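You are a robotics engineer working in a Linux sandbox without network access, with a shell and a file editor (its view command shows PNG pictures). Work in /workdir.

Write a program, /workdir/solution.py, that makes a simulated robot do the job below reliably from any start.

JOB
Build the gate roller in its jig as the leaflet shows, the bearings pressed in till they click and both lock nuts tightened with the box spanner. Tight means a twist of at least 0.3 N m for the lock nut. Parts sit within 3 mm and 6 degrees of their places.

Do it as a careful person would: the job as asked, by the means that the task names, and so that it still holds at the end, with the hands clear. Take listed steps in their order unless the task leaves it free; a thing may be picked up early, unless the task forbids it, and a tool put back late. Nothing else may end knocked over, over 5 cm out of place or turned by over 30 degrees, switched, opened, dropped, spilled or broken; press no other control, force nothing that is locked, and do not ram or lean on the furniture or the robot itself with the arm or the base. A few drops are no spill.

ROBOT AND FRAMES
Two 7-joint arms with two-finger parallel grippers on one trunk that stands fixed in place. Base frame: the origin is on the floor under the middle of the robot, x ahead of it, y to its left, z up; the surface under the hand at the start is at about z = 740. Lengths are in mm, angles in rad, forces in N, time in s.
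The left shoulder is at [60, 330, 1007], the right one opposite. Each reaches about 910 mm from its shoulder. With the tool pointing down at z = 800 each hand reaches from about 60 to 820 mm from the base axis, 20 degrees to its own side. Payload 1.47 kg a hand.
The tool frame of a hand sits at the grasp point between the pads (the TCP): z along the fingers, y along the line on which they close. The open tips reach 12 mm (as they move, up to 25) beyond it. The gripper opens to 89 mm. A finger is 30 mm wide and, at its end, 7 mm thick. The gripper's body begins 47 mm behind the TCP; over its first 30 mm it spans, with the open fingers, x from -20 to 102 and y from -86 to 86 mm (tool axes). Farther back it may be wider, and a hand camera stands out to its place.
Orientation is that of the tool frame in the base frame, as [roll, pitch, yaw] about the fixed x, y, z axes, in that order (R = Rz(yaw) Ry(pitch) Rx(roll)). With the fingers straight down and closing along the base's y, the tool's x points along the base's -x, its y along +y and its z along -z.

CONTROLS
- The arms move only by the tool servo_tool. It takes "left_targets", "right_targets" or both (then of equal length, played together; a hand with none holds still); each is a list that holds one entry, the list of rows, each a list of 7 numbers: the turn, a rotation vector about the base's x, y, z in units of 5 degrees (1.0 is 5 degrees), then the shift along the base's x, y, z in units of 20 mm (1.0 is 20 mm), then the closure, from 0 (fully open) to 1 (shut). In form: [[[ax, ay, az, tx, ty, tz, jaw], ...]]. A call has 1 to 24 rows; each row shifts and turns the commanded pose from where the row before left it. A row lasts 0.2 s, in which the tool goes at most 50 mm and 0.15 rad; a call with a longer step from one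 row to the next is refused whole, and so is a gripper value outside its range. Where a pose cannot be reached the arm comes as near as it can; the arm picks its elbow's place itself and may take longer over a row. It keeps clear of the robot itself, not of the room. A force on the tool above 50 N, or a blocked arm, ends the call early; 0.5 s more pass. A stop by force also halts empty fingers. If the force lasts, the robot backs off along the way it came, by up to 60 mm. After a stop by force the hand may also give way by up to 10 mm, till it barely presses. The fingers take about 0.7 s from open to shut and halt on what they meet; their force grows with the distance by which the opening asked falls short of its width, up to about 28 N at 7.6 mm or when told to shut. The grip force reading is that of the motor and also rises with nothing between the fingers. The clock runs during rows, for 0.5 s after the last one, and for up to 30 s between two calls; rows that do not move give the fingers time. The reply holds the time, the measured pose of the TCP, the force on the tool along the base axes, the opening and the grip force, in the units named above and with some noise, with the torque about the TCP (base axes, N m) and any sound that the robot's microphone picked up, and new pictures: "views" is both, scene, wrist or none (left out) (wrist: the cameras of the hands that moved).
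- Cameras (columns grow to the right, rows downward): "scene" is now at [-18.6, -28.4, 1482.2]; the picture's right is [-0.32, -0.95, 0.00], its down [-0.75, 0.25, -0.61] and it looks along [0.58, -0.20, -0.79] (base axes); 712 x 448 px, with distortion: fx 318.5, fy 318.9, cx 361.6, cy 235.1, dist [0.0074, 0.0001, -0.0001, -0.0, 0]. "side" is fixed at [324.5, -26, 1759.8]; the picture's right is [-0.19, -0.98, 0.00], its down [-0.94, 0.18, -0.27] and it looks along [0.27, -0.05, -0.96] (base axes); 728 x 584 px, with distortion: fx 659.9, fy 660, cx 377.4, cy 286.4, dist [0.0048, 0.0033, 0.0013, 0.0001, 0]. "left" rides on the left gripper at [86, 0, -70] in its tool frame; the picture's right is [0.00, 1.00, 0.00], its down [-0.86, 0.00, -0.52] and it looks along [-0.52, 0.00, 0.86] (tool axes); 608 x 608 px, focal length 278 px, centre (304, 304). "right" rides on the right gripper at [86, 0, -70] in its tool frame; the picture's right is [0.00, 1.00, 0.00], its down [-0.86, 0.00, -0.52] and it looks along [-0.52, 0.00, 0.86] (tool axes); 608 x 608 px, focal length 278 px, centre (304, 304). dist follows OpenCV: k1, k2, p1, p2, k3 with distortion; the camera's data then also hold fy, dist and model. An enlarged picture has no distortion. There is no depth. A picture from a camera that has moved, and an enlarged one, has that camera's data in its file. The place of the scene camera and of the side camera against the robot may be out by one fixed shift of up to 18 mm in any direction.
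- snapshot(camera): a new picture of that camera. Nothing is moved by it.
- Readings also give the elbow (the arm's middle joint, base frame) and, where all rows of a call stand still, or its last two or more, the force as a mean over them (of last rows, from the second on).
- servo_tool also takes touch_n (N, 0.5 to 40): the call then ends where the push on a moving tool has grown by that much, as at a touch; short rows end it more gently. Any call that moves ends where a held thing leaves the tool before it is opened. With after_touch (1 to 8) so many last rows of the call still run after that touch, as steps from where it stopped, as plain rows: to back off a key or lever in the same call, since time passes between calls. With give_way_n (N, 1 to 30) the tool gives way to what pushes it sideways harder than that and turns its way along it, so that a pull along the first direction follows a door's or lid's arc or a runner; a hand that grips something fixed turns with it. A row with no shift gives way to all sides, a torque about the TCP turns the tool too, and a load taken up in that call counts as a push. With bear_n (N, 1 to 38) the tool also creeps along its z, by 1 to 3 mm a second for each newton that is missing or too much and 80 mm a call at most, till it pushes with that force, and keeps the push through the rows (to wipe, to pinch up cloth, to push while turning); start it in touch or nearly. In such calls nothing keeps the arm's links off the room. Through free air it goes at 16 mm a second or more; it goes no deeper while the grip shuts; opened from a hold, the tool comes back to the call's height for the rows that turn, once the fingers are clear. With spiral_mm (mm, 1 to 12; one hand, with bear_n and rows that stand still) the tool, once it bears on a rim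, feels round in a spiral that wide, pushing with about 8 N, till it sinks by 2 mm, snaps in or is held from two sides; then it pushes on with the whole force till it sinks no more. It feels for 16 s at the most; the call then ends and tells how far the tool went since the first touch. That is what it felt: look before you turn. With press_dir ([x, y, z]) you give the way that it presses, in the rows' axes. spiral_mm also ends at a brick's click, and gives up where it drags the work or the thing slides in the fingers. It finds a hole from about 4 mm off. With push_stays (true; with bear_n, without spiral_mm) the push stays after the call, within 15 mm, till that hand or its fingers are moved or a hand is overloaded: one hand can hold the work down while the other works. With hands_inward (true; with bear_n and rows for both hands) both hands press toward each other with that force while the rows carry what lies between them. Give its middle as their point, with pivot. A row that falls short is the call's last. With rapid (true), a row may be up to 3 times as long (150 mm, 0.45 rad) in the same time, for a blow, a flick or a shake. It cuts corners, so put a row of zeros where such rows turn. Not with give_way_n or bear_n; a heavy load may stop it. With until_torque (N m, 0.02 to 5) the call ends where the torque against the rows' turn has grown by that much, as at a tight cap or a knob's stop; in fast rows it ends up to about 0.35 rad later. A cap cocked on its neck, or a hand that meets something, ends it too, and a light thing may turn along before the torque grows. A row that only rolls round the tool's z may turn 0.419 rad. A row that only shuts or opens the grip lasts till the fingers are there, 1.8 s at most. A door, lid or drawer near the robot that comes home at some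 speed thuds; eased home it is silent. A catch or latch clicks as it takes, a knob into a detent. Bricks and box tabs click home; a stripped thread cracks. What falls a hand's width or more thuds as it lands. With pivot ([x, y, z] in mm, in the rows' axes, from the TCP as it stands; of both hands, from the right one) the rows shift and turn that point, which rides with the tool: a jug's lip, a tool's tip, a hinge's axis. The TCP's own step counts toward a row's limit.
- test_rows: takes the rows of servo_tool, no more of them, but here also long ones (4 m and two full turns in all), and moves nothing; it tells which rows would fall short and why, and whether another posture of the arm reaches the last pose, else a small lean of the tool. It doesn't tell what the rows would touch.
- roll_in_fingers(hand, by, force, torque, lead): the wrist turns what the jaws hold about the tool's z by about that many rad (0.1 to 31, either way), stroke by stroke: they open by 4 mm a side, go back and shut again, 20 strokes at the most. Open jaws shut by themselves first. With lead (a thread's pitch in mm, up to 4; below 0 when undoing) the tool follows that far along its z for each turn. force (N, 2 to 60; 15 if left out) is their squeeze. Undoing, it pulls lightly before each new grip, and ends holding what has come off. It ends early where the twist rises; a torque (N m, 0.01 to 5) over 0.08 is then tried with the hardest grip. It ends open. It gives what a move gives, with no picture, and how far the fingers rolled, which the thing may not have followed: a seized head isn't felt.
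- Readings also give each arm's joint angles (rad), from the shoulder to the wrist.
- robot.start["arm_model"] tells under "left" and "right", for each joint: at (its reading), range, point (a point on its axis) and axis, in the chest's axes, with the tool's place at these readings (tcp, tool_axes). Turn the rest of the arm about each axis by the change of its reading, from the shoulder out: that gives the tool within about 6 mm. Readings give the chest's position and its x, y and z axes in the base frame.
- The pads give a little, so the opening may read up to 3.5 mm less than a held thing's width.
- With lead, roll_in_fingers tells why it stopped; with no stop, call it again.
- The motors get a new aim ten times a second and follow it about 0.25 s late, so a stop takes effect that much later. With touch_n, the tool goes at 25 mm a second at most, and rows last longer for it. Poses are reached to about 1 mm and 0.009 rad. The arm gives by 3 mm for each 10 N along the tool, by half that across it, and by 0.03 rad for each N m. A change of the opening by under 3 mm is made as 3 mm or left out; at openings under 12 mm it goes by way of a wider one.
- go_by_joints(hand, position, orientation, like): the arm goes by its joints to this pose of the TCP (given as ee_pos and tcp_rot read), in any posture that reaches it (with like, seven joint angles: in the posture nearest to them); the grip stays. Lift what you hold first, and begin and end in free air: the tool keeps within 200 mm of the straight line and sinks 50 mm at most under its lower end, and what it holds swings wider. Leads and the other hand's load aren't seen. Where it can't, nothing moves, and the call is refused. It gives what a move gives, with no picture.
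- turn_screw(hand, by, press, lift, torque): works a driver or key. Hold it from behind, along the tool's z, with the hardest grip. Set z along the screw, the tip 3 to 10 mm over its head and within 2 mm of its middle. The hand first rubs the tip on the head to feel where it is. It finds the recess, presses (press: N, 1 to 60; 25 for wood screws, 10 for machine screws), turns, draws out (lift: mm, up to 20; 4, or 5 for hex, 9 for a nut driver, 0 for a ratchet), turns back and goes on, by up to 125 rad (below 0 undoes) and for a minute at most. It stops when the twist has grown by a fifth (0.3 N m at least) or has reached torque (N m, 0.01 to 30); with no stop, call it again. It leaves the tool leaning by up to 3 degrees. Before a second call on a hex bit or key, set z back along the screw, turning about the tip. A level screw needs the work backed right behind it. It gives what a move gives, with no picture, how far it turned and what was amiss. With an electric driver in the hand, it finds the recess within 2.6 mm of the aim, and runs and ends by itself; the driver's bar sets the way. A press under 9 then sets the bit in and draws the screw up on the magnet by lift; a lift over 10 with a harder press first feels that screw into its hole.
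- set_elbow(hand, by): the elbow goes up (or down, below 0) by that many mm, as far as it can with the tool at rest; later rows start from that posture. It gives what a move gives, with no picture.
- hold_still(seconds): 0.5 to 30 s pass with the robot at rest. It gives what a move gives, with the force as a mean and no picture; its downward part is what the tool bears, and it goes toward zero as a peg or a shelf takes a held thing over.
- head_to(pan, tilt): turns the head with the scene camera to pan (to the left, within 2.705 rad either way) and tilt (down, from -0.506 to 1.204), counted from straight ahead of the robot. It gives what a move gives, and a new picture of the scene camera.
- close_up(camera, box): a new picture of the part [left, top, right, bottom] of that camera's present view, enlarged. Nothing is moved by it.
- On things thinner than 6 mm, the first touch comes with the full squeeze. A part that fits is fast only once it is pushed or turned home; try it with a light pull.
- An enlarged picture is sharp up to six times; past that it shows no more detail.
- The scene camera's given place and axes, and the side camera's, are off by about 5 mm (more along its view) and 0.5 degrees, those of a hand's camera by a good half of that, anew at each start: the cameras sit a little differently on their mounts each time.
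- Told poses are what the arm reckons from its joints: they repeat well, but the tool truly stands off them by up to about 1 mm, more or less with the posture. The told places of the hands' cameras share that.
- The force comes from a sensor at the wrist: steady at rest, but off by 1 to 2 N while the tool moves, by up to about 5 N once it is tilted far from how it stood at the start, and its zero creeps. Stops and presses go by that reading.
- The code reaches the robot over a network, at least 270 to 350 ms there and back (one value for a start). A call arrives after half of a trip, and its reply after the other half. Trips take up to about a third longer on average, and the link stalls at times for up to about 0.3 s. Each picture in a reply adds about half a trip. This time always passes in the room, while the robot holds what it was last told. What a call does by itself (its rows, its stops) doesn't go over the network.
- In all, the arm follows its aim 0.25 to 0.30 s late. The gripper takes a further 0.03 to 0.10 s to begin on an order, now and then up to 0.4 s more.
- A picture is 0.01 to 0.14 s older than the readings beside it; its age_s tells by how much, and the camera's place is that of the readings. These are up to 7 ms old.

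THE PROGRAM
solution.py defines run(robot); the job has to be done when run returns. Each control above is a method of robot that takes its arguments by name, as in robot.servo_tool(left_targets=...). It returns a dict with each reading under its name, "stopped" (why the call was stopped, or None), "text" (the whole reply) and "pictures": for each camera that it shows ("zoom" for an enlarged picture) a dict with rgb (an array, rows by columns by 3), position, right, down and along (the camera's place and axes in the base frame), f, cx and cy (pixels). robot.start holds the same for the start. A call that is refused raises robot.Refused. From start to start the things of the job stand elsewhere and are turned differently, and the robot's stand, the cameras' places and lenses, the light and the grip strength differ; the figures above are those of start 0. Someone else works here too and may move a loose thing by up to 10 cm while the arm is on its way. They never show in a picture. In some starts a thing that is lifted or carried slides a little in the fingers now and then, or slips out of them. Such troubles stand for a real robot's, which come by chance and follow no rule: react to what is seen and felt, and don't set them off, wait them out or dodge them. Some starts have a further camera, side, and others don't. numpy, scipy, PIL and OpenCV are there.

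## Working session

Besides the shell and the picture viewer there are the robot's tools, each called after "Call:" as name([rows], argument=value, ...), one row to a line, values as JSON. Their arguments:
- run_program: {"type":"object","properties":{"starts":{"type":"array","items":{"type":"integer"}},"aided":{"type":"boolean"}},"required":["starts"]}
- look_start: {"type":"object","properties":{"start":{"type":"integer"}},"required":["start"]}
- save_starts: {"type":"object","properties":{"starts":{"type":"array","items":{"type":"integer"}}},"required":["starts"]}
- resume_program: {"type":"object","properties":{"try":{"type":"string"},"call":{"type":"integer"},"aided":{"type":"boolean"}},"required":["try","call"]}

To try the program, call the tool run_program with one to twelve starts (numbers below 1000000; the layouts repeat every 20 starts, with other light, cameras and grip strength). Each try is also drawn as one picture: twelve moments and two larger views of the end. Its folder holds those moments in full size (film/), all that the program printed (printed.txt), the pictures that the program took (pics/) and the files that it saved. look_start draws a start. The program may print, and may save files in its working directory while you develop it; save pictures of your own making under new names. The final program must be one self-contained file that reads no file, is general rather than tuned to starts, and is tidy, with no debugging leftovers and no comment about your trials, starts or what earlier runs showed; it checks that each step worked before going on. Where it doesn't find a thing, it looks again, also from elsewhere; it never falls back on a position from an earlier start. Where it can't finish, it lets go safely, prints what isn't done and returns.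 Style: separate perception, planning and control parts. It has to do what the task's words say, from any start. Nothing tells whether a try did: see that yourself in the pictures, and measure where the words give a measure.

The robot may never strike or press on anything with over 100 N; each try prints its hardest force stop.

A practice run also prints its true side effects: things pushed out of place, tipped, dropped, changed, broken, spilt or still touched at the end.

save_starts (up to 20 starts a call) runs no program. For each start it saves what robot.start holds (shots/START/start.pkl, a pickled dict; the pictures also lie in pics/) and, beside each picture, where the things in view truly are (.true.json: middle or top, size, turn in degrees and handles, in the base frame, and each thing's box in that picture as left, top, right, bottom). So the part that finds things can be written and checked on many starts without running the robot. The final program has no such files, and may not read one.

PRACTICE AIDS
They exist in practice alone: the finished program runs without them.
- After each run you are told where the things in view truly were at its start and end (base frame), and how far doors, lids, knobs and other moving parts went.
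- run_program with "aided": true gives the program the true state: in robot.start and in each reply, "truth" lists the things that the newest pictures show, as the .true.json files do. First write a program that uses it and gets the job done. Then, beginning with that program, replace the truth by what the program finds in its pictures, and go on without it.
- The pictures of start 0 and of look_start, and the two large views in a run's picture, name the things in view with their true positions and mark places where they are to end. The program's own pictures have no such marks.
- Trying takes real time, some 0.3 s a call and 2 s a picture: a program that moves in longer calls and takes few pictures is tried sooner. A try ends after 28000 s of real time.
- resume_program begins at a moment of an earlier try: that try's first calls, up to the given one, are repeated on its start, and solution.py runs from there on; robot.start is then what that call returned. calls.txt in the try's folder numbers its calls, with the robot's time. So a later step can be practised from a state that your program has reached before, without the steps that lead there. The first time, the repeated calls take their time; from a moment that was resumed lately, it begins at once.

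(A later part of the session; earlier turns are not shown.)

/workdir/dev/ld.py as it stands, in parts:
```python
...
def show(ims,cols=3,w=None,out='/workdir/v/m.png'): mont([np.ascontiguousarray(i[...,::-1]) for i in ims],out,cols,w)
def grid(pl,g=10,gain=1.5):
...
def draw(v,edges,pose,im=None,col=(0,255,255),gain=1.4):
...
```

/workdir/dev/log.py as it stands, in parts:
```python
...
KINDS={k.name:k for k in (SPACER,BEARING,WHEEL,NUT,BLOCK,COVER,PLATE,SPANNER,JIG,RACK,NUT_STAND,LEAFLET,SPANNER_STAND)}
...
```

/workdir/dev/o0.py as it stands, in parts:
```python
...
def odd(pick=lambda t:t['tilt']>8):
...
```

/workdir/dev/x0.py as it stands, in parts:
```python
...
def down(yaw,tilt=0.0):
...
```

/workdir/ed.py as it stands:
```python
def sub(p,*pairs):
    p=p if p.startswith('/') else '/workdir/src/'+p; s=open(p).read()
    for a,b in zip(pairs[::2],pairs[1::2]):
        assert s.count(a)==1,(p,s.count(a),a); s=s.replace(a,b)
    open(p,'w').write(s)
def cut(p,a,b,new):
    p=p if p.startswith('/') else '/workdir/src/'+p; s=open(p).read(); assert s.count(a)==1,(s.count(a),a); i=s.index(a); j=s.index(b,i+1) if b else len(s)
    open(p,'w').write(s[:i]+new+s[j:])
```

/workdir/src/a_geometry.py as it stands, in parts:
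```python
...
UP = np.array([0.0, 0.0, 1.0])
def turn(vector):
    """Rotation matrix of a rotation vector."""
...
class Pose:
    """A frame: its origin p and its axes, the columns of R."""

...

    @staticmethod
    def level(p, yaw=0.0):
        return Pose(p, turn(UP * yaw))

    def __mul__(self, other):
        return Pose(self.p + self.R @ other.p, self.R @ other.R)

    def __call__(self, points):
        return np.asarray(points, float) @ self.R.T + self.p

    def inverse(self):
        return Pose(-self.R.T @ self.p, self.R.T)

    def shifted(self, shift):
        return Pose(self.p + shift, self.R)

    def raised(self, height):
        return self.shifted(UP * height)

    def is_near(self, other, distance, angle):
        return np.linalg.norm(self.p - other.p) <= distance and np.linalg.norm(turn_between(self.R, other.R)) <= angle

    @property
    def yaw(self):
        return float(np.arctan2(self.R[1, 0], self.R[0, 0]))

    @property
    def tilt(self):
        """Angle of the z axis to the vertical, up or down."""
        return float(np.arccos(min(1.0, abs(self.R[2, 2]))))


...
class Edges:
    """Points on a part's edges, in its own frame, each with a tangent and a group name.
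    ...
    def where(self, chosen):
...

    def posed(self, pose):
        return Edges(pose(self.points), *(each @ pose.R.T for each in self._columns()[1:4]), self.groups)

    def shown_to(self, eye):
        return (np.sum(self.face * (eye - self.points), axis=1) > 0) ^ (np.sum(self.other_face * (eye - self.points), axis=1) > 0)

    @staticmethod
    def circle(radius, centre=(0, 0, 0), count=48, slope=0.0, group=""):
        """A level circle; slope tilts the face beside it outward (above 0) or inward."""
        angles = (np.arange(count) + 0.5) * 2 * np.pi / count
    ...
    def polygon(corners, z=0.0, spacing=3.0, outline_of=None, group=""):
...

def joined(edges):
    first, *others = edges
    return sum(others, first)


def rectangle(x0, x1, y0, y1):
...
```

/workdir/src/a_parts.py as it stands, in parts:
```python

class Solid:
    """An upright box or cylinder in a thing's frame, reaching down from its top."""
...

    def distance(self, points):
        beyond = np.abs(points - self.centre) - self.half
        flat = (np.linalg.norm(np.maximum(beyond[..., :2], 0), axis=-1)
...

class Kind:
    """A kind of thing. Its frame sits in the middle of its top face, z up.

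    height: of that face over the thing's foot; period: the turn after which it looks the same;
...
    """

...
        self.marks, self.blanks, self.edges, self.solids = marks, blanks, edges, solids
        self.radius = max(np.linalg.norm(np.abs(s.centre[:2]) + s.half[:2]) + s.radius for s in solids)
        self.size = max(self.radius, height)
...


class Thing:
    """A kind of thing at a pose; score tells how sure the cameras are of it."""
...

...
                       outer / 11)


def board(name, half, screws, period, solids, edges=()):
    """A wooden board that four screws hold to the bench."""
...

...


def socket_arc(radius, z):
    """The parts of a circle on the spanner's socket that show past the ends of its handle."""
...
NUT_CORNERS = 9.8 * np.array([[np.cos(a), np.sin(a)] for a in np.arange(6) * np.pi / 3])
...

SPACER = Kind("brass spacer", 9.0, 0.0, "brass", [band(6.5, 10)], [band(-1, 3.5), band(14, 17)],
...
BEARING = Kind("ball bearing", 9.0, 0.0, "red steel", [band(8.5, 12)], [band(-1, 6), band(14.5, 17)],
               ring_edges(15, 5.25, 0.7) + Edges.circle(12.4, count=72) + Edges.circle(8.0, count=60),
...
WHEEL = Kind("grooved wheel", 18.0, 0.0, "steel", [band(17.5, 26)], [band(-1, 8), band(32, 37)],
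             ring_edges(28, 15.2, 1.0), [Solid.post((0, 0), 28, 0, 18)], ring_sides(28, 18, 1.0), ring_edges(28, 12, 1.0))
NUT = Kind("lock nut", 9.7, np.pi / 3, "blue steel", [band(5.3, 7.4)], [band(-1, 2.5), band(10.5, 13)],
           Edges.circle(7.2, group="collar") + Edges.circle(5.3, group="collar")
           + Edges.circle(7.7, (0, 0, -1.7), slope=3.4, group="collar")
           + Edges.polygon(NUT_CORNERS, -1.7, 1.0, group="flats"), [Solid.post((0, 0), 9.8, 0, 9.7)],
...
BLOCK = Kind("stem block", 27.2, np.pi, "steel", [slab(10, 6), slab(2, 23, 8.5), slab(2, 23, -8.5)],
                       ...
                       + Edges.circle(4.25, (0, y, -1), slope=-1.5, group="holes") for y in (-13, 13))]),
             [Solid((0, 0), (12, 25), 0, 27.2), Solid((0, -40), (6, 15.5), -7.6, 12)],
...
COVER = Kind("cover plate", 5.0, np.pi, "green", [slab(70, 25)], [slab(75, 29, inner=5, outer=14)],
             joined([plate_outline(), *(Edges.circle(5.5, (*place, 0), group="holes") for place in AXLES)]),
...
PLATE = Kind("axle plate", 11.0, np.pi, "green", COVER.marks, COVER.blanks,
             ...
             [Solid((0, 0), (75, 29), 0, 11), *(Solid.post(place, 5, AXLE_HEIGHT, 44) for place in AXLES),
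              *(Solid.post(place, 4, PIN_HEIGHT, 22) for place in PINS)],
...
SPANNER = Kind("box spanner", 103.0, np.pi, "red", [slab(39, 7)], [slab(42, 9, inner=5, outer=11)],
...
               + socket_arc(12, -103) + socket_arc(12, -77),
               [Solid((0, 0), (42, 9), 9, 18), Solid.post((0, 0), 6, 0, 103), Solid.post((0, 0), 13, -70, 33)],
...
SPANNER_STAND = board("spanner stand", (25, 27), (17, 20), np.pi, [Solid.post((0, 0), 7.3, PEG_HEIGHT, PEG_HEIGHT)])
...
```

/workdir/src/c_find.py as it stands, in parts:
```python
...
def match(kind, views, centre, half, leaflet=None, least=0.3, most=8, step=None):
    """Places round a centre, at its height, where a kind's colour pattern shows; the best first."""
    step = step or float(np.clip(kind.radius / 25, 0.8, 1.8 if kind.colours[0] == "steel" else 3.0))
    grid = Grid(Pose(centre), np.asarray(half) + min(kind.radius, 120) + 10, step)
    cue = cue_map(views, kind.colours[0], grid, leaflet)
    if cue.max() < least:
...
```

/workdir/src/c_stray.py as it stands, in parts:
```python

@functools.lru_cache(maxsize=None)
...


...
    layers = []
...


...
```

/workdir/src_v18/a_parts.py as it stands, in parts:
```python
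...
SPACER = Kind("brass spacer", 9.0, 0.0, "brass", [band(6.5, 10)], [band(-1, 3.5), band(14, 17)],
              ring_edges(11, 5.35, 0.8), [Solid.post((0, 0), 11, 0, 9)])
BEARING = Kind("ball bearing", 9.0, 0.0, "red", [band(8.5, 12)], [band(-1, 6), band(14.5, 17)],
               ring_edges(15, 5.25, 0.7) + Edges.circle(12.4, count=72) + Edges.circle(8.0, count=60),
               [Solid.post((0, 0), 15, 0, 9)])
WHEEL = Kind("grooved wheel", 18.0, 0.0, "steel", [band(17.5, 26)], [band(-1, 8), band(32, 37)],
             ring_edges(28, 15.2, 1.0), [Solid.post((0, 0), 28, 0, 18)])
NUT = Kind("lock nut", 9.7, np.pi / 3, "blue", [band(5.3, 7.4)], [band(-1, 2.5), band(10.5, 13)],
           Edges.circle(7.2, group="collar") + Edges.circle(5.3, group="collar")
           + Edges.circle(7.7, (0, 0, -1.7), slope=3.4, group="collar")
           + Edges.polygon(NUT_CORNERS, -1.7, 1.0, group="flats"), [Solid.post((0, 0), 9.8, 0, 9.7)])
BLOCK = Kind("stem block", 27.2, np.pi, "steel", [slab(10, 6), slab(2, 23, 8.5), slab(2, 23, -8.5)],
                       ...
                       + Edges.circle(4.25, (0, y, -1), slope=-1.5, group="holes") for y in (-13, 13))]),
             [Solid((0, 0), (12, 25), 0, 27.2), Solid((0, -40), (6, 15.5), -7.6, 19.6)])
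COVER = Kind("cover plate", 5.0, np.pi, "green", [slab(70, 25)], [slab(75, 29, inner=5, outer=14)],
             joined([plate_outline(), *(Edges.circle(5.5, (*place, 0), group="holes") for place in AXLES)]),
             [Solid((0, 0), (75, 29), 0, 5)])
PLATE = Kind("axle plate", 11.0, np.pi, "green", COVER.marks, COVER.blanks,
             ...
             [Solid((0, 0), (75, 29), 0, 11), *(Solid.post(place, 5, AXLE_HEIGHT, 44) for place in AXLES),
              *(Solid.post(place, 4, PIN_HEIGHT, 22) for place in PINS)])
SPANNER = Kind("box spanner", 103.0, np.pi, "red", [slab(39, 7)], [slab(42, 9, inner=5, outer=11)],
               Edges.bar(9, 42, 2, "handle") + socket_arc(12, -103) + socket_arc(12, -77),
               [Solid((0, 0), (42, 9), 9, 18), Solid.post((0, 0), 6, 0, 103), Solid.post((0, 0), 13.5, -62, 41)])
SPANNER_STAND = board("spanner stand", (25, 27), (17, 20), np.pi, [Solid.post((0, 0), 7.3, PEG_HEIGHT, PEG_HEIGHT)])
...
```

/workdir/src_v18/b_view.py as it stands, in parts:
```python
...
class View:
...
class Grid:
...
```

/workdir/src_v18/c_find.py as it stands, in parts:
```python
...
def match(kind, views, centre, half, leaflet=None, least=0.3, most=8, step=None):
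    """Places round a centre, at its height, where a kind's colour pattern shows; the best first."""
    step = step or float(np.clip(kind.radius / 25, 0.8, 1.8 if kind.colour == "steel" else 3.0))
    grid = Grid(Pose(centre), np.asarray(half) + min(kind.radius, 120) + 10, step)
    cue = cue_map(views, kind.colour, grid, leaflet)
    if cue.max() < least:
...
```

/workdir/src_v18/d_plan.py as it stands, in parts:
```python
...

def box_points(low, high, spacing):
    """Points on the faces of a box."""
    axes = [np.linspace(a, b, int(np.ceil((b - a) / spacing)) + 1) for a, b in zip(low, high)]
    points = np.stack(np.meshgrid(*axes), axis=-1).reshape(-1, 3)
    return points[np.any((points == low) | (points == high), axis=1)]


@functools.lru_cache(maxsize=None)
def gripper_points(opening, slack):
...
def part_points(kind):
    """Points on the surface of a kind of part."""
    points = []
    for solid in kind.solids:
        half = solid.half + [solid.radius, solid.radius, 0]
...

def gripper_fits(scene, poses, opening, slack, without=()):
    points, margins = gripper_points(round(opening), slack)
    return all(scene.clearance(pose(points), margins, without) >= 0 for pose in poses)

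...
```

View /workdir/v/m.png

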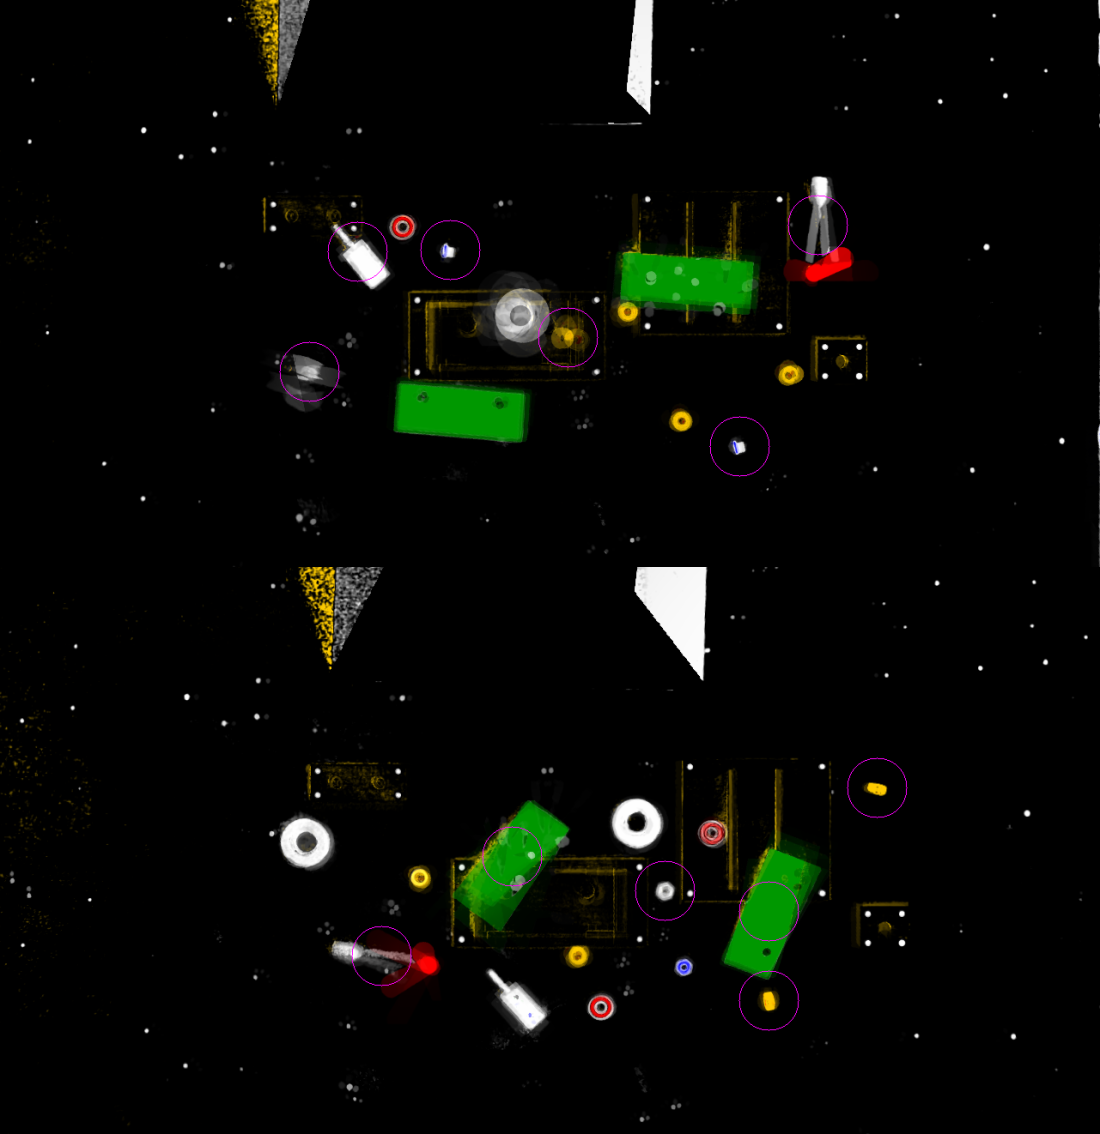

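```bash
cd /workdir; grep -n "def lathe\|def search_pose" src/*.py; cat > /tmp/e.py <<'EOF'
import sys; sys.path.insert(0,'/workdir')
from ed import *
cut('a_geometry.py','''    @staticmethod
    def bar(''','''

def joined''','''    @staticmethod
    def lathe(profile, spacing, group=""):
        """The outline of a shape that is round about z; the profile holds radius and z from the top down."""
        def spokes(count, first=0.0):
            angles = (np.arange(count) + first) * 2 * np.pi / count
            return np.column_stack([np.cos(angles), np.sin(angles), np.zeros(count)])

        def normals(step, outward):
            return step[0] * UP - step[1] * outward

        steps, edges = np.diff(profile, axis=0), []
        for (radius, z), above, below in zip(profile[1:], steps, steps[1:]):
            outward = spokes(int(10 * radius / spacing))
            edges.append(Edges(radius * outward + z * UP, np.cross(UP, outward), normals(above, outward), normals(below, outward), group))
        for start, step in zip(profile, steps):
            count = int(abs(step[1]) / spacing)
            edges += [Edges(radius * spokes(40) + z * UP, step[0] * spokes(40) + step[1] * UP,
                            normals(step, spokes(40, -0.5)), normals(step, spokes(40, 0.5)), group)
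                      for radius, z in (start + step * (i + 0.5) / count for i in range(count))]
        return joined(edges)

    @staticmethod
    def walls(corners, top, bottom, spacing):
        """The edges of the side faces of an upright prism."""
        edges = []
        for start, end in zip(corners, np.roll(corners, -1, axis=0)):
            frame = Pose.level([*start, 0], np.arctan2(*(end - start)[::-1])) * Pose(R=turn([np.pi / 2, 0, 0]))
            edges.append(Edges.polygon(rectangle(0, np.linalg.norm(end - start), bottom, top), 0, spacing).posed(frame))
        return joined(edges)
''')
cut('a_parts.py','class Kind:','class Thing:','''class Kind:
    """A kind of thing. Its frame sits in the middle of its top face, z up.

    height: of that face over the thing's foot; period: the turn after which it looks the same;
    colours: the cues that find it, its top's first; marks, blanks: patches (x, y, half x, half y,
    inner radius, outer radius) where the top's cue is present and absent; edges: those of its top;
    sides, underside: its other edges, the latter as they lie once the thing is turned over.
    """

    def __init__(self, name, height, period, colours, marks, blanks, edges, solids, sides=None, underside=None):
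        self.name, self.height, self.period, self.colours = name, height, period, colours.split()
        self.marks, self.blanks, self.edges, self.solids = marks, blanks, edges, solids
        self.radius = max(np.linalg.norm(np.abs(s.centre[:2]) + s.half[:2]) + s.radius for s in solids)
        self.size = max(self.radius, height)
        self.turned_over, self.is_reversible = Pose(-UP * height, turn([0, np.pi, 0])), underside is None
        if sides is not None:
            self.all_edges = edges + sides + (underside or edges).posed(self.turned_over)
            self.middle = (self.all_edges.points.min(axis=0) + self.all_edges.points.max(axis=0)) / 2
            self.extent = np.linalg.norm(self.all_edges.points - self.middle, axis=1).max()


''')
sub('a_parts.py','''def board(name''','''def ring_sides(outer, height, chamfer):
    return Edges.lathe([(0, 0), (outer - chamfer, 0), (outer, -chamfer), (outer, chamfer - height), (outer - chamfer, -height), (0, -height)],
                       outer / 11)


def board(name''',
'ring_edges(11, 5.35, 0.8), [Solid.post((0, 0), 11, 0, 9)])','ring_edges(11, 5.35, 0.8), [Solid.post((0, 0), 11, 0, 9)], ring_sides(11, 9, 0.8))',
'[Solid.post((0, 0), 15, 0, 9)])','[Solid.post((0, 0), 15, 0, 9)], ring_sides(15, 9, 0.7))',
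'[Solid.post((0, 0), 28, 0, 18)])','[Solid.post((0, 0), 28, 0, 18)], ring_sides(28, 18, 1.0), ring_edges(28, 12, 1.0))',
'[Solid.post((0, 0), 9.8, 0, 9.7)])','''[Solid.post((0, 0), 9.8, 0, 9.7)],
          Edges.walls(NUT_CORNERS, -1.7, -9.7, 1.0), Edges.polygon(NUT_CORNERS, 0, 0.6) + Edges.circle(5.0))''',
'Solid((0, -40), (6, 15.5), -7.6, 19.6)])','''Solid((0, -40), (6, 15.5), -7.6, 12)],
             Edges.walls(rectangle(-12, 12, -25, 25), 0, -27.2, 3.0)
             + Edges.lathe([(0, 55.5), (5.7, 55.5), (5.7, 25)], 2.0).posed(Pose((0, 0, -13.6), turn([np.pi / 2, 0, 0]))))''',
'[Solid((0, 0), (75, 29), 0, 5)])','[Solid((0, 0), (75, 29), 0, 5)], PLATE_SIDES)',
'for place in PINS)])','''for place in PINS)],
             joined([stud_sides(AXLES, AXLE_HEIGHT, 5), stud_sides(PINS, PIN_HEIGHT, 4)]), stud_edges(AXLES, 0, 8, 9, "heads"))''',
'''Edges.bar(9, 42, 2, "handle") + socket''','''Edges.lathe([(0, 42), (7, 42), (9, 40), (9, -40), (7, -42), (0, -42)], 2.0, "handle").posed(Pose(R=turn([0, np.pi / 2, 0])))
               + socket''',
'Solid.post((0, 0), 13.5, -62, 41)])','''Solid.post((0, 0), 13, -70, 33)],
               Edges.lathe([(5.5, -9), (5.5, -71), (12, -77), (12, -103), (0, -103)], 2.0), Edges.circle(12, count=24))''',
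'''def socket_arc''','''def stud_sides(places, height, radius):
    return joined([Edges.lathe([(radius, height), (radius, 0)], 2.0).posed(Pose((*place, 0))) for place in places])


def socket_arc''',
'''
SPACER = Kind''','''PLATE_SIDES = Edges.walls(rectangle(-75, 75, -29, 29), 0, -5, 12.0)

SPACER = Kind''',
'0.0, "red", [band(8.5','0.0, "red steel", [band(8.5','"blue", [band','"blue steel", [band')
sub('c_find.py','kind.colour == "steel"','kind.colours[0] == "steel"','cue_map(views, kind.colour,','cue_map(views, kind.colours[0],')
open('/workdir/src/c_stray.py','w').write('''

@functools.lru_cache(maxsize=None)
def attitudes(kind, step=0.2):
    """Rotations that cover all the ways in which a kind of part may lie."""
    count, rotations = int(4 * np.pi / step ** 2), []
    for i in range(count // 2 if kind.is_reversible else count):
        rotations += [(2.39996 * i, np.arccos(1 - (2 * i + 1) / count), spin) for spin in np.arange(0, kind.whole_turn or step, step)]
    return Rotation.from_euler("ZYZ", rotations).as_matrix().astype(np.float32)


def edge_layers(view, grid, ways=8):
    """For each of some directions, how near each cell of a grid lies to an edge of the view that runs that way."""
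    fine = Grid(grid.frame, grid.middle * grid.step, grid.step / 3)
    tones = fine.redraw(view, view.tones)
    dx, dy = cv2.Sobel(tones, -1, 1, 0) / 4, cv2.Sobel(tones, -1, 0, 1) / 4
    doubled = np.sum((dx + 1j * dy) ** 2, axis=2) * cv2.erode(fine.redraw(view, view.free_of_gripper), np.ones((5, 5)))
    crests = cv2.Canny((1000 * dx).astype(np.int16), (1000 * dy).astype(np.int16), 15, 15, L2gradient=True) > 0
    layers = []
    for way in np.arange(ways) * 2 * np.pi / ways:
        strength = crests * abs(doubled) / (abs(doubled) + 0.15 ** 2) * ramp(-np.cos(np.angle(doubled) - way), 0.4, 0.85)
        spread = cv2.GaussianBlur(cv2.dilate(strength.astype(np.float32), cv2.getStructuringElement(cv2.MORPH_ELLIPSE, (7, 7))), (0, 0), 1.5)
        layers.append(spread[::3, ::3])
    return np.array(layers)


def attitude_scores(kind, view, centre, shifts, cell):
    """How well a view's edges fit a part in each attitude (rows) at each shift from a centre (columns)."""
    eye = view.camera.p - centre
    frame = Pose(centre, Rotation.align_vectors([eye], [UP])[0].as_matrix())
    distance, flat = np.linalg.norm(eye), (frame.R[:, :2] / cell).astype(np.float32)
    places = np.round(shifts @ flat / (1 - shifts @ frame.R[:, 2:] / distance)).astype(int)
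    span, reach = np.abs(places).max(), int(1.25 * kind.extent / cell)
    layers = (255 * edge_layers(view, Grid(frame, (span + reach) * cell, cell))).astype(np.uint8)
    windows = np.lib.stride_tricks.sliding_window_view(layers, (2 * span + 1,) * 2, axis=(1, 2))
    edges, scores = kind.all_edges.where(slice(None, None, 3)), []
    for rotation in attitudes(kind):
        shown = edges.shown_to(kind.middle + eye @ rotation)
        points, tangents = (edges.points[shown] - kind.middle) @ rotation.T, edges.tangents[shown] @ rotation.T @ flat
        cells = np.clip(np.round(points @ flat / (1 - points @ frame.R[:, 2:] / distance)).astype(int) + reach, 0, 2 * reach)
        ways = np.round(np.arctan2(tangents[:, 1], tangents[:, 0]) * len(layers) / np.pi).astype(int) % len(layers)
        total = windows[ways, cells[:, 1], cells[:, 0]].sum(axis=0, dtype=np.uint16)
        scores.append(total[places[:, 1] + span, places[:, 0] + span] // (len(cells) + 8))
    return np.array(scores, np.uint16)


def search_pose(kind, views, near, half=20.0):
    """The pose of a part that close-ups from several sides show near a point, however it lies; or None."""
    cell = kind.extent / 16
    steps = np.arange(-half - 0.3 * kind.extent, half + 0.3 * kind.extent, cell)
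    shifts = np.stack(np.meshgrid(steps, steps, steps[::2]), axis=-1).reshape(-1, 3)
    scores = sum(attitude_scores(kind, view, near, shifts, cell) for view in views)
    guesses = []
    for row in np.argsort(-scores.max(axis=1).astype(int))[:400]:
        guess = Pose(near + shifts[scores[row].argmax()], attitudes(kind)[row])
        if len(guesses) < 16 and not any(guess.is_near(other, 3 * cell, 0.3) for other in guesses):
            guesses.append(guess)
    edges, spin = kind.all_edges.posed(Pose(-kind.middle)), kind.period > 0
    fits = [fit_edges(views, edges, guess, (cell, cell, cell, 0.08, 0.08, 0.08 * spin), starts=30) for guess in guesses]
    fit = best_fit(fit_edges(views, edges, each.pose, (cell, cell, cell, 0.06, 0.06, 0.06 * spin)) for each in sorted(fits, key=Fit.score)[-3:])
    return Thing(kind, fit.pose * Pose(-kind.middle), fit.score())
''')
sub('a_parts.py','''            self.extent =''','''            self.whole_turn = 2 * np.pi if period == np.pi else period
            self.extent =''')
EOF
python3 /tmp/e.py; cat > dev/o2.py <<'EOF'
from o0 import *
def ov(v,t):
    e=t.kind.all_edges; return draw(v,e.where(e.shown_to(t.pose.inverse()(v.camera.p))),t.pose)
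if __name__=='__main__':
  ims=[]; rng=np.random.default_rng(0)
  for name,t,V in odd(lambda t:t['tilt']>8 and any(a in t['name'] for a in sys.argv[1:])):
    k=KINDS[t['name']]; t0=time.time(); r=search_pose(k,V,np.array(t['centre'])+rng.uniform(-6,6,3),8)
    print(name,t['name'],t['tilt'],'|',np.degrees(np.arccos(r.pose.R[2,2])).round(1),r.pose(k.middle)-t['centre'],round(r.score,2),round(time.time()-t0,1),flush=True); ims.append(ov(V[0],r))
  show(ims,5,300)
EOF
cd dev; python3 o2.py nut spacer wheel block spanner
```

```text
019_start101:6 grooved wheel 24 | 24.5 [-0.67  0.67  0.03] 0.73 1.9
019_start107:1 stem block 90 | 88.9 [-0.97 -0.85 -1.21] 0.4 4.4
019_start107:3 grooved wheel 90 | 89.8 [-0.74 -1.43 -0.05] 0.52 1.6
019_start107:4 brass spacer 15 | 14.9 [0.13 1.17 0.09] 0.81 1.5
019_start107:10 lock nut 90 | 90.0 [-0.43 -0.33 -0.44] 0.76 2.7
019_start107:12 lock nut 90 | 90.1 [-1.77 -1.94 -1.7 ] 0.72 2.6
019_start107:13 box spanner 73 | 72.7 [-1.27  0.56 -0.35] 0.53 7.4
019_start9:5 brass spacer 90 | 90.0 [-1.12  0.56 -0.9 ] 0.81 1.4
019_start9:8 brass spacer 90 | 89.9 [-1.27 -0.41 -1.3 ] 0.73 1.4
019_start9:12 lock nut 180 | 179.2 [-0.48  0.01 -1.8 ] 0.7 2.5
019_start9:13 box spanner 73 | 92.2 [ 13.     6.92 -16.54] 0.47 7.1
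```

View /workdir/v/m.png

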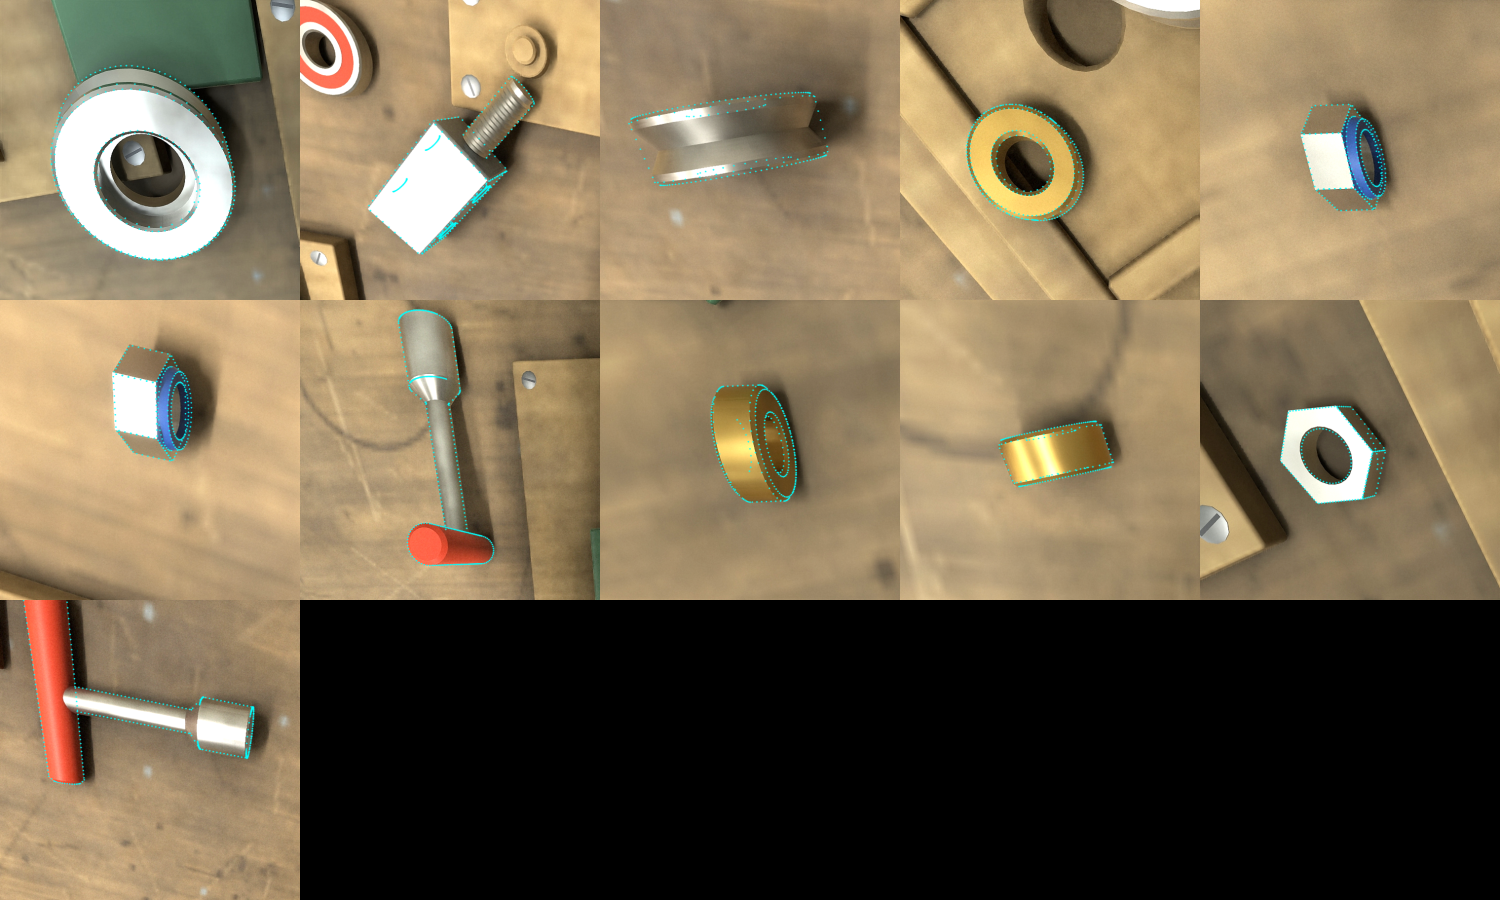

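```bash
cd /workdir; cat > /tmp/e.py <<'EOF'
import sys; sys.path.insert(0,'/workdir')
from ed import *
sub('a_geometry.py','''    def posed(self, pose):''','''    def without_slopes(self):
        """Less the edges of sloping faces, which hold only for a view from above."""
        return self.where(~self.face[:, :2].any(axis=1) | self.other_face.any(axis=1))

    def posed(self, pose):''')
sub('a_parts.py','edges + sides + (underside or edges).posed','edges.without_slopes() + sides + (underside or edges).without_slopes().posed')
EOF
python3 /tmp/e.py; cat > dev/o3.py <<'EOF'
from o0 import *
rng=np.random.default_rng(0); cv2.setNumThreads(1)
for j,(name,t,V) in enumerate(odd(lambda t:True)):
    if j%2!=int(sys.argv[1]): continue
    k=KINDS[t['name']]; c=np.array(t['centre'])+rng.uniform(-10,10,3); t0=time.time(); r=search_pose(k,V,c,14); dt=time.time()-t0
    wrong=[o for o in (SPACER,BEARING,NUT,WHEEL,BLOCK) if o is not k and (k not in (SPACER,) or rng.random()<.3)]+[PLATE]*(k is COVER)+[COVER]*(k is PLATE)
    print(name[9:],t['name'],t['tilt'],'|',np.degrees(np.arccos(r.pose.R[2,2])).round(),np.linalg.norm(r.pose(k.middle)-t['centre']).round(1),round(r.score,2),f'{dt:.0f}s |',*[f"{o.name.split()[1][:3]} {search_pose(o,V,c,14).score:.2f}" for o in wrong],flush=True)
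EOF
cd dev; export OMP_NUM_THREADS=1 OPENBLAS_NUM_THREADS=1; python3 o3.py 0 > /tmp/a & python3 o3.py 1 > /tmp/b; wait; cat /tmp/a /tmp/b | sort -k2,3
```

```text
101:0 axle plate 3 | 3.0 0.7 0.71 7s | spa 0.28 bea 0.40 nut 0.27 whe 0.43 blo 0.32 pla 0.33
107:0 axle plate 0 | 1.0 3.5 0.45 7s | spa 0.46 bea 0.50 nut 0.44 whe 0.30 blo 0.30 pla 0.49
9:0 axle plate 20 | 12.0 13.2 0.24 7s | spa 0.30 bea 0.33 nut 0.34 whe 0.32 blo 0.26 pla 0.53
101:11 ball bearing 0 | 0.0 0.6 0.78 2s | spa 0.34 nut 0.32 whe 0.22 blo 0.28
101:9 ball bearing 0 | 0.0 0.9 0.77 2s | spa 0.40 nut 0.40 whe 0.22 blo 0.36
107:9 ball bearing 0 | 0.0 1.6 0.76 2s | spa 0.37 nut 0.40 whe 0.20 blo 0.33
9:11 ball bearing 0 | 0.0 1.2 0.79 2s | spa 0.39 nut 0.33 whe 0.20 blo 0.34
9:9 ball bearing 0 | 0.0 1.5 0.88 2s | spa 0.38 nut 0.37 whe 0.36 blo 0.46
101:13 box spanner 0 | 5.0 26.8 0.21 7s | spa 0.46 bea 0.45 nut 0.47 whe 0.34 blo 0.28
107:13 box spanner 73 | 73.0 1.5 0.56 7s | spa 0.33 bea 0.34 nut 0.40 whe 0.34 blo 0.33
9:13 box spanner 73 | 92.0 22.1 0.51 7s | spa 0.51 bea 0.48 nut 0.49 whe 0.37 blo 0.42
101:4 brass spacer 0 | 2.0 1.2 0.69 1s | whe 0.33
101:5 brass spacer 0 | 2.0 1.4 0.69 1s | whe 0.28
101:7 brass spacer 0 | 1.0 0.5 0.67 1s | whe 0.20
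101:8 brass spacer 0 | 0.0 1.0 0.78 1s | nut 0.41 whe 0.21
107:4 brass spacer 15 | 15.0 1.2 0.81 1s |
107:5 brass spacer 0 | 0.0 1.0 0.88 1s |
107:7 brass spacer 0 | 0.0 0.8 0.83 1s | nut 0.57 blo 0.44
107:8 brass spacer 0 | 0.0 0.6 0.85 1s | bea 0.29 blo 0.30
9:4 brass spacer 0 | 0.0 0.9 0.84 1s | bea 0.53 whe 0.46
9:5 brass spacer 90 | 90.0 1.6 0.84 1s | whe 0.22
9:7 brass spacer 0 | 0.0 1.6 0.84 1s |
9:8 brass spacer 90 | 90.0 2.4 0.78 1s |
101:2 cover plate 15 | 16.0 0.9 0.59 4s | spa 0.39 bea 0.29 nut 0.38 whe 0.33 blo 0.34 pla 0.22
107:2 cover plate 0 | 1.0 3.0 0.58 4s | spa 0.30 bea 0.31 nut 0.26 whe 0.27 blo 0.28 pla 0.11
9:2 cover plate 14 | 14.0 2.0 0.63 4s | spa 0.42 bea 0.44 nut 0.40 whe 0.28 blo 0.42 pla 0.15
101:3 grooved wheel 0 | 0.0 1.0 0.62 2s | spa 0.46 bea 0.37 nut 0.43 blo 0.23
101:6 grooved wheel 24 | 25.0 1.0 0.71 2s | spa 0.43 bea 0.35 nut 0.30 blo 0.23
107:3 grooved wheel 90 | 90.0 1.7 0.51 1s | spa 0.52 bea 0.46 nut 0.49 blo 0.30
107:6 grooved wheel 0 | 0.0 1.4 0.69 2s | spa 0.43 bea 0.37 nut 0.28 blo 0.26
9:3 grooved wheel 0 | 0.0 1.9 0.76 2s | spa 0.44 bea 0.36 nut 0.28 blo 0.29
9:6 grooved wheel 0 | 0.0 2.3 0.66 2s | spa 0.51 bea 0.42 nut 0.46 blo 0.32
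101:10 lock nut 0 | 0.0 0.9 0.75 4s | spa 0.40 bea 0.28 whe 0.24 blo 0.33
101:12 lock nut 0 | 0.0 0.6 0.74 5s | spa 0.37 bea 0.30 whe 0.21 blo 0.34
107:10 lock nut 90 | 90.0 0.7 0.78 5s | spa 0.47 bea 0.29 whe 0.26 blo 0.27
107:12 lock nut 90 | 90.0 3.1 0.75 5s | spa 0.40 bea 0.25 whe 0.14 blo 0.25
9:10 lock nut 0 | 1.0 1.6 0.66 5s | spa 0.35 bea 0.31 whe 0.31 blo 0.26
9:12 lock nut 180 | 179.0 1.9 0.71 5s | spa 0.47 bea 0.47 whe 0.44 blo 0.47
101:1 stem block 0 | 6.0 1.5 0.52 4s | spa 0.63 bea 0.64 nut 0.64 whe 0.36
107:1 stem block 90 | 89.0 1.7 0.47 4s | spa 0.50 bea 0.39 nut 0.49 whe 0.41
9:1 stem block 0 | 1.0 1.8 0.54 4s | spa 0.53 bea 0.48 nut 0.53 whe 0.39
```

```bash
cd /workdir && cat > /tmp/e.py <<'EOF'
import sys; sys.path.insert(0,'/workdir')
from ed import *
cut('a_geometry.py','''    def shown_to(self, eye):''','''    @staticmethod
    def circle''','''    def shown_to(self, eye):
        sight = (eye - self.points) / np.linalg.norm(eye - self.points, axis=1, keepdims=True)
        facing, other_facing = np.einsum("ij,ij->i", self.face, sight), np.einsum("ij,ij->i", self.other_face, sight)
        return np.where(other_facing == 0, facing > 0.15, facing * other_facing < 0)

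''')
sub('c_stray.py','''def search_pose(''','''def colour_contrast(thing, view):
    """How much more of its own colours a view shows inside a thing's outline than round it."""
    inside = np.zeros(view.rgb.shape[:2], np.uint8)
    for solid in thing.kind.solids:
        cv2.fillConvexPoly(inside, cv2.convexHull(view.project(thing.pose(solid.surface())).astype(np.int32)), 1)
    away = cv2.distanceTransform(1 - inside, cv2.DIST_L2, 3) / view.scale(thing.pose.p)
    cue = np.max([view.cues[colour] for colour in thing.kind.colours], axis=0)
    around = ((away > 1) & (away < 6)).astype(np.uint8)
    return cv2.mean(cue, inside & view.free_of_gripper)[0] - cv2.mean(cue, around & view.free_of_gripper)[0]


def search_pose(''')
cut('d_plan.py','def box_points(','@functools.lru_cache(maxsize=None)\ndef gripper_points','')
cut('d_plan.py','''    points = []
    for solid in kind.solids:''','''

def gripper_fits''','''    return np.vstack([solid.surface() for solid in kind.solids])
''')
sub('a_geometry.py','class Solid:','''def box_points(low, high, spacing):
    """Points on the faces of a box."""
    axes = [np.linspace(a, b, int(np.ceil((b - a) / spacing)) + 1) for a, b in zip(low, high)]
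    points = np.stack(np.meshgrid(*axes), axis=-1).reshape(-1, 3)
    return points[np.any((points == low) | (points == high), axis=1)]


class Solid:''','''    def distance(self, points):
        beyond''','''    def surface(self):
        half = self.half + [self.radius, self.radius, 0]
        points = box_points(-half, half, 7.0)
        if self.radius:
            points[:, :2] /= np.maximum(1, np.linalg.norm(points[:, :2], axis=1, keepdims=True) / self.radius)
        return self.centre + points

    def distance(self, points):
        beyond''')
EOF
python3 /tmp/e.py; cat > dev/o3.py <<'EOF'
from o0 import *
rng=np.random.default_rng(0); cv2.setNumThreads(1)
def sc(r,V): return f"{r.score:.2f}/{np.mean([colour_contrast(r,v) for v in V]):.2f}".replace('0.','.')
for j,(name,t,V) in enumerate(odd(lambda t:t['tilt']>8 or 'spacer' not in t['name'])):
    if j%2!=int(sys.argv[1]): continue
    k=KINDS[t['name']]; c=np.array(t['centre'])+rng.uniform(-10,10,3)
    if k in (PLATE,COVER):
        print(name[9:],t['name'],t['tilt'],'|',*[measure(o,V,[c[0],c[1],760]) for o in (PLATE,COVER)]); continue
    r=search_pose(k,V,c,14)
    wrong=[search_pose(o,V,c,14) for o in (SPACER,BEARING,NUT,WHEEL,BLOCK) if o is not k]
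    print(name[9:],t['name'],t['tilt'],'|',np.degrees(np.arccos(r.pose.R[2,2])).round(),np.linalg.norm(r.pose(k.middle)-t['centre']).round(1),sc(r,V),'|',*[f"{o.kind.name.split()[1][:3]} {sc(o,V)}" for o in wrong if o.score>.35],flush=True)
EOF
cd dev; export OMP_NUM_THREADS=1 OPENBLAS_NUM_THREADS=1; python3 o3.py 0 > /tmp/a & python3 o3.py 1 > /tmp/b; wait; cat /tmp/a /tmp/b | sort -k2,3
```

```text
101:0 axle plate 3 | <axle plate [576.59 123.26 776.12] y-97.6 t3.2 s0.77> None
101:2 cover plate 15 | None <cover plate [680.78 240.66 752.36] y178.2 t16.9 s0.72>Traceback (most recent call last):
  File "/tmp/e.py", line 28, in <module>
    sub('a_geometry.py','class Solid:','''def box_points(low, high, spacing):
    ~~~^^^^^^^^^^^^^^^^^^^^^^^^^^^^^^^^^^^^^^^^^^^^^^^^^^^^^^^^^^^^^^^^^^^^^^
        """Points on the faces of a box."""
        ^^^^^^^^^^^^^^^^^^^^^^^^^^^^^^^^^^^
    ...<13 lines>...
        def distance(self, points):
        ^^^^^^^^^^^^^^^^^^^^^^^^^^^
            beyond''')
            ^^^^^^^^^^
  File "/workdir/ed.py", line 4, in sub
    assert s.count(a)==1,(p,s.count(a),a); s=s.replace(a,b)
           ^^^^^^^^^^^^^
AssertionError: ('/workdir/src/a_geometry.py', 0, 'class Solid:')
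Traceback (most recent call last):
  File "/workdir/dev/o3.py", line 11, in <module>
    print(name[9:],t['name'],t['tilt'],'|',np.degrees(np.arccos(r.pose.R[2,2])).round(),np.linalg.norm(r.pose(k.middle)-t['centre']).round(1),sc(r,V),'|',*[f"{o.kind.name.split()[1][:3]} {sc(o,V)}" for o in wrong if o.score>.35],flush=True)
                                                                                                                                              ~~^^^^^
  File "/workdir/dev/o3.py", line 3, in sc
    def sc(r,V): return f"{r.score:.2f}/{np.mean([colour_contrast(r,v) for v in V]):.2f}".replace('0.','.')
                                                  ~~~~~~~~~~~~~~~^^^^^
  File "<string>", line 862, in colour_contrast
AttributeError: 'Solid' object has no attribute 'surface'
Traceback (most recent call last):
  File "/workdir/dev/o3.py", line 11, in <module>
    print(name[9:],t['name'],t['tilt'],'|',np.degrees(np.arccos(r.pose.R[2,2])).round(),np.linalg.norm(r.pose(k.middle)-t['centre']).round(1),sc(r,V),'|',*[f"{o.kind.name.split()[1][:3]} {sc(o,V)}" for o in wrong if o.score>.35],flush=True)
                                                                                                                                              ~~^^^^^
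  File "/workdir/dev/o3.py", line 3, in sc
    def sc(r,V): return f"{r.score:.2f}/{np.mean([colour_contrast(r,v) for v in V]):.2f}".replace('0.','.')
                                                  ~~~~~~~~~~~~~~~^^^^^
  File "<string>", line 862, in colour_contrast
AttributeError: 'Solid' object has no attribute 'surface'
```

```bash
cd /workdir && cat > /tmp/e.py <<'EOF'
import sys; sys.path.insert(0,'/workdir')
from ed import *
sub('a_parts.py','class Solid:','''def box_points(low, high, spacing):
    """Points on the faces of a box."""
    axes = [np.linspace(a, b, int(np.ceil((b - a) / spacing)) + 1) for a, b in zip(low, high)]
    points = np.stack(np.meshgrid(*axes), axis=-1).reshape(-1, 3)
    return points[np.any((points == low) | (points == high), axis=1)]


class Solid:''','''    def distance(self, points):
        beyond''','''    def surface(self):
        half = self.half + [self.radius, self.radius, 0]
        points = box_points(-half, half, 7.0)
        if self.radius:
            points[:, :2] /= np.maximum(1, np.linalg.norm(points[:, :2], axis=1, keepdims=True) / self.radius)
        return self.centre + points

    def distance(self, points):
        beyond''')
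EOF
python3 /tmp/e.py; cd dev; export OMP_NUM_THREADS=1 OPENBLAS_NUM_THREADS=1; python3 o3.py 0 > /tmp/a & python3 o3.py 1 > /tmp/b; wait; cat /tmp/a /tmp/b | sort -k2,3
```

```text
101:0 axle plate 3 | <axle plate [576.59 123.26 776.12] y-97.6 t3.2 s0.77> None
107:0 axle plate 0 | <axle plate [643.01 159.87 768.67] y94.2 t0.1 s0.73> None
9:0 axle plate 20 | <axle plate [625.9  -44.41 771.49] y38.5 t19.8 s0.71> <cover plate [626.24 -44.39 771.41] y38.5 t20.4 s0.37>
101:11 ball bearing 0 | 0.0 0.6 .78/.74 |
101:9 ball bearing 0 | 0.0 0.9 .77/.50 | spa .39/.00 nut .39/.08
107:9 ball bearing 0 | 0.0 1.6 .76/.49 | spa .40/.00 nut .38/-.04 blo .35/.14
9:11 ball bearing 0 | 0.0 1.2 .79/.49 | nut .37/-.06
9:9 ball bearing 0 | 0.0 1.5 .88/.49 | spa .37/.01 nut .36/-.07
101:13 box spanner 0 | 11.0 21.8 .25/.21 |
107:13 box spanner 73 | 73.0 1.5 .56/.42 |
9:13 box spanner 73 | 86.0 26.4 .49/.53 | spa .48/.01 bea .46/.20 nut .39/.24
107:4 brass spacer 15 | 15.0 1.2 .81/.57 | nut .44/.00 blo .35/-.00
9:5 brass spacer 90 | 90.0 1.6 .84/.62 | nut .42/.00
9:8 brass spacer 90 | 90.0 1.8 .85/.64 | bea .49/.00 nut .55/.00
101:2 cover plate 15 | None <cover plate [680.78 240.66 752.36] y178.2 t16.9 s0.72>
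107:2 cover plate 0 | None <cover plate [ 490.16 -104.52  742.86] y-85.4 t1.1 s0.56>
9:2 cover plate 14 | None <cover plate [567.46 255.02 760.88] y20.3 t13.7 s0.75>
101:3 grooved wheel 0 | 0.0 1.0 .62/.59 | spa .46/.00 bea .37/-.31 nut .42/-.19
101:6 grooved wheel 24 | 25.0 1.0 .71/.79 | spa .42/.03 bea .36/-.43
107:3 grooved wheel 90 | 89.0 18.0 .31/.26 | spa .46/.00 bea .44/.20
107:6 grooved wheel 0 | 0.0 1.4 .69/.75 | spa .43/-.03 bea .37/-.54
9:3 grooved wheel 0 | 0.0 1.9 .76/.75 | spa .45/.00 bea .37/-.33
9:6 grooved wheel 0 | 0.0 2.3 .66/.73 | spa .51/.00 bea .42/-.30 nut .47/-.24
101:10 lock nut 0 | 0.0 0.9 .75/.35 | spa .41/.00
101:12 lock nut 0 | 0.0 0.6 .78/.36 | spa .37/.00 blo .35/.04
107:10 lock nut 90 | 90.0 0.7 .78/.35 | spa .47/.00
107:12 lock nut 90 | 90.0 3.1 .75/.35 | spa .40/-.00
9:10 lock nut 0 | 1.0 1.4 .66/.35 | spa .35/.00
9:12 lock nut 180 | 179.0 1.9 .72/.33 |
101:1 stem block 0 | 7.0 1.5 .57/.77 | spa .45/.01 bea .42/.28 nut .39/.06
107:1 stem block 90 | 91.0 1.9 .49/.80 | nut .38/.10
9:1 stem block 0 | 1.0 1.8 .55/.63 | spa .40/.00 bea .39/.17 nut .43/.07 whe .35/.58
```

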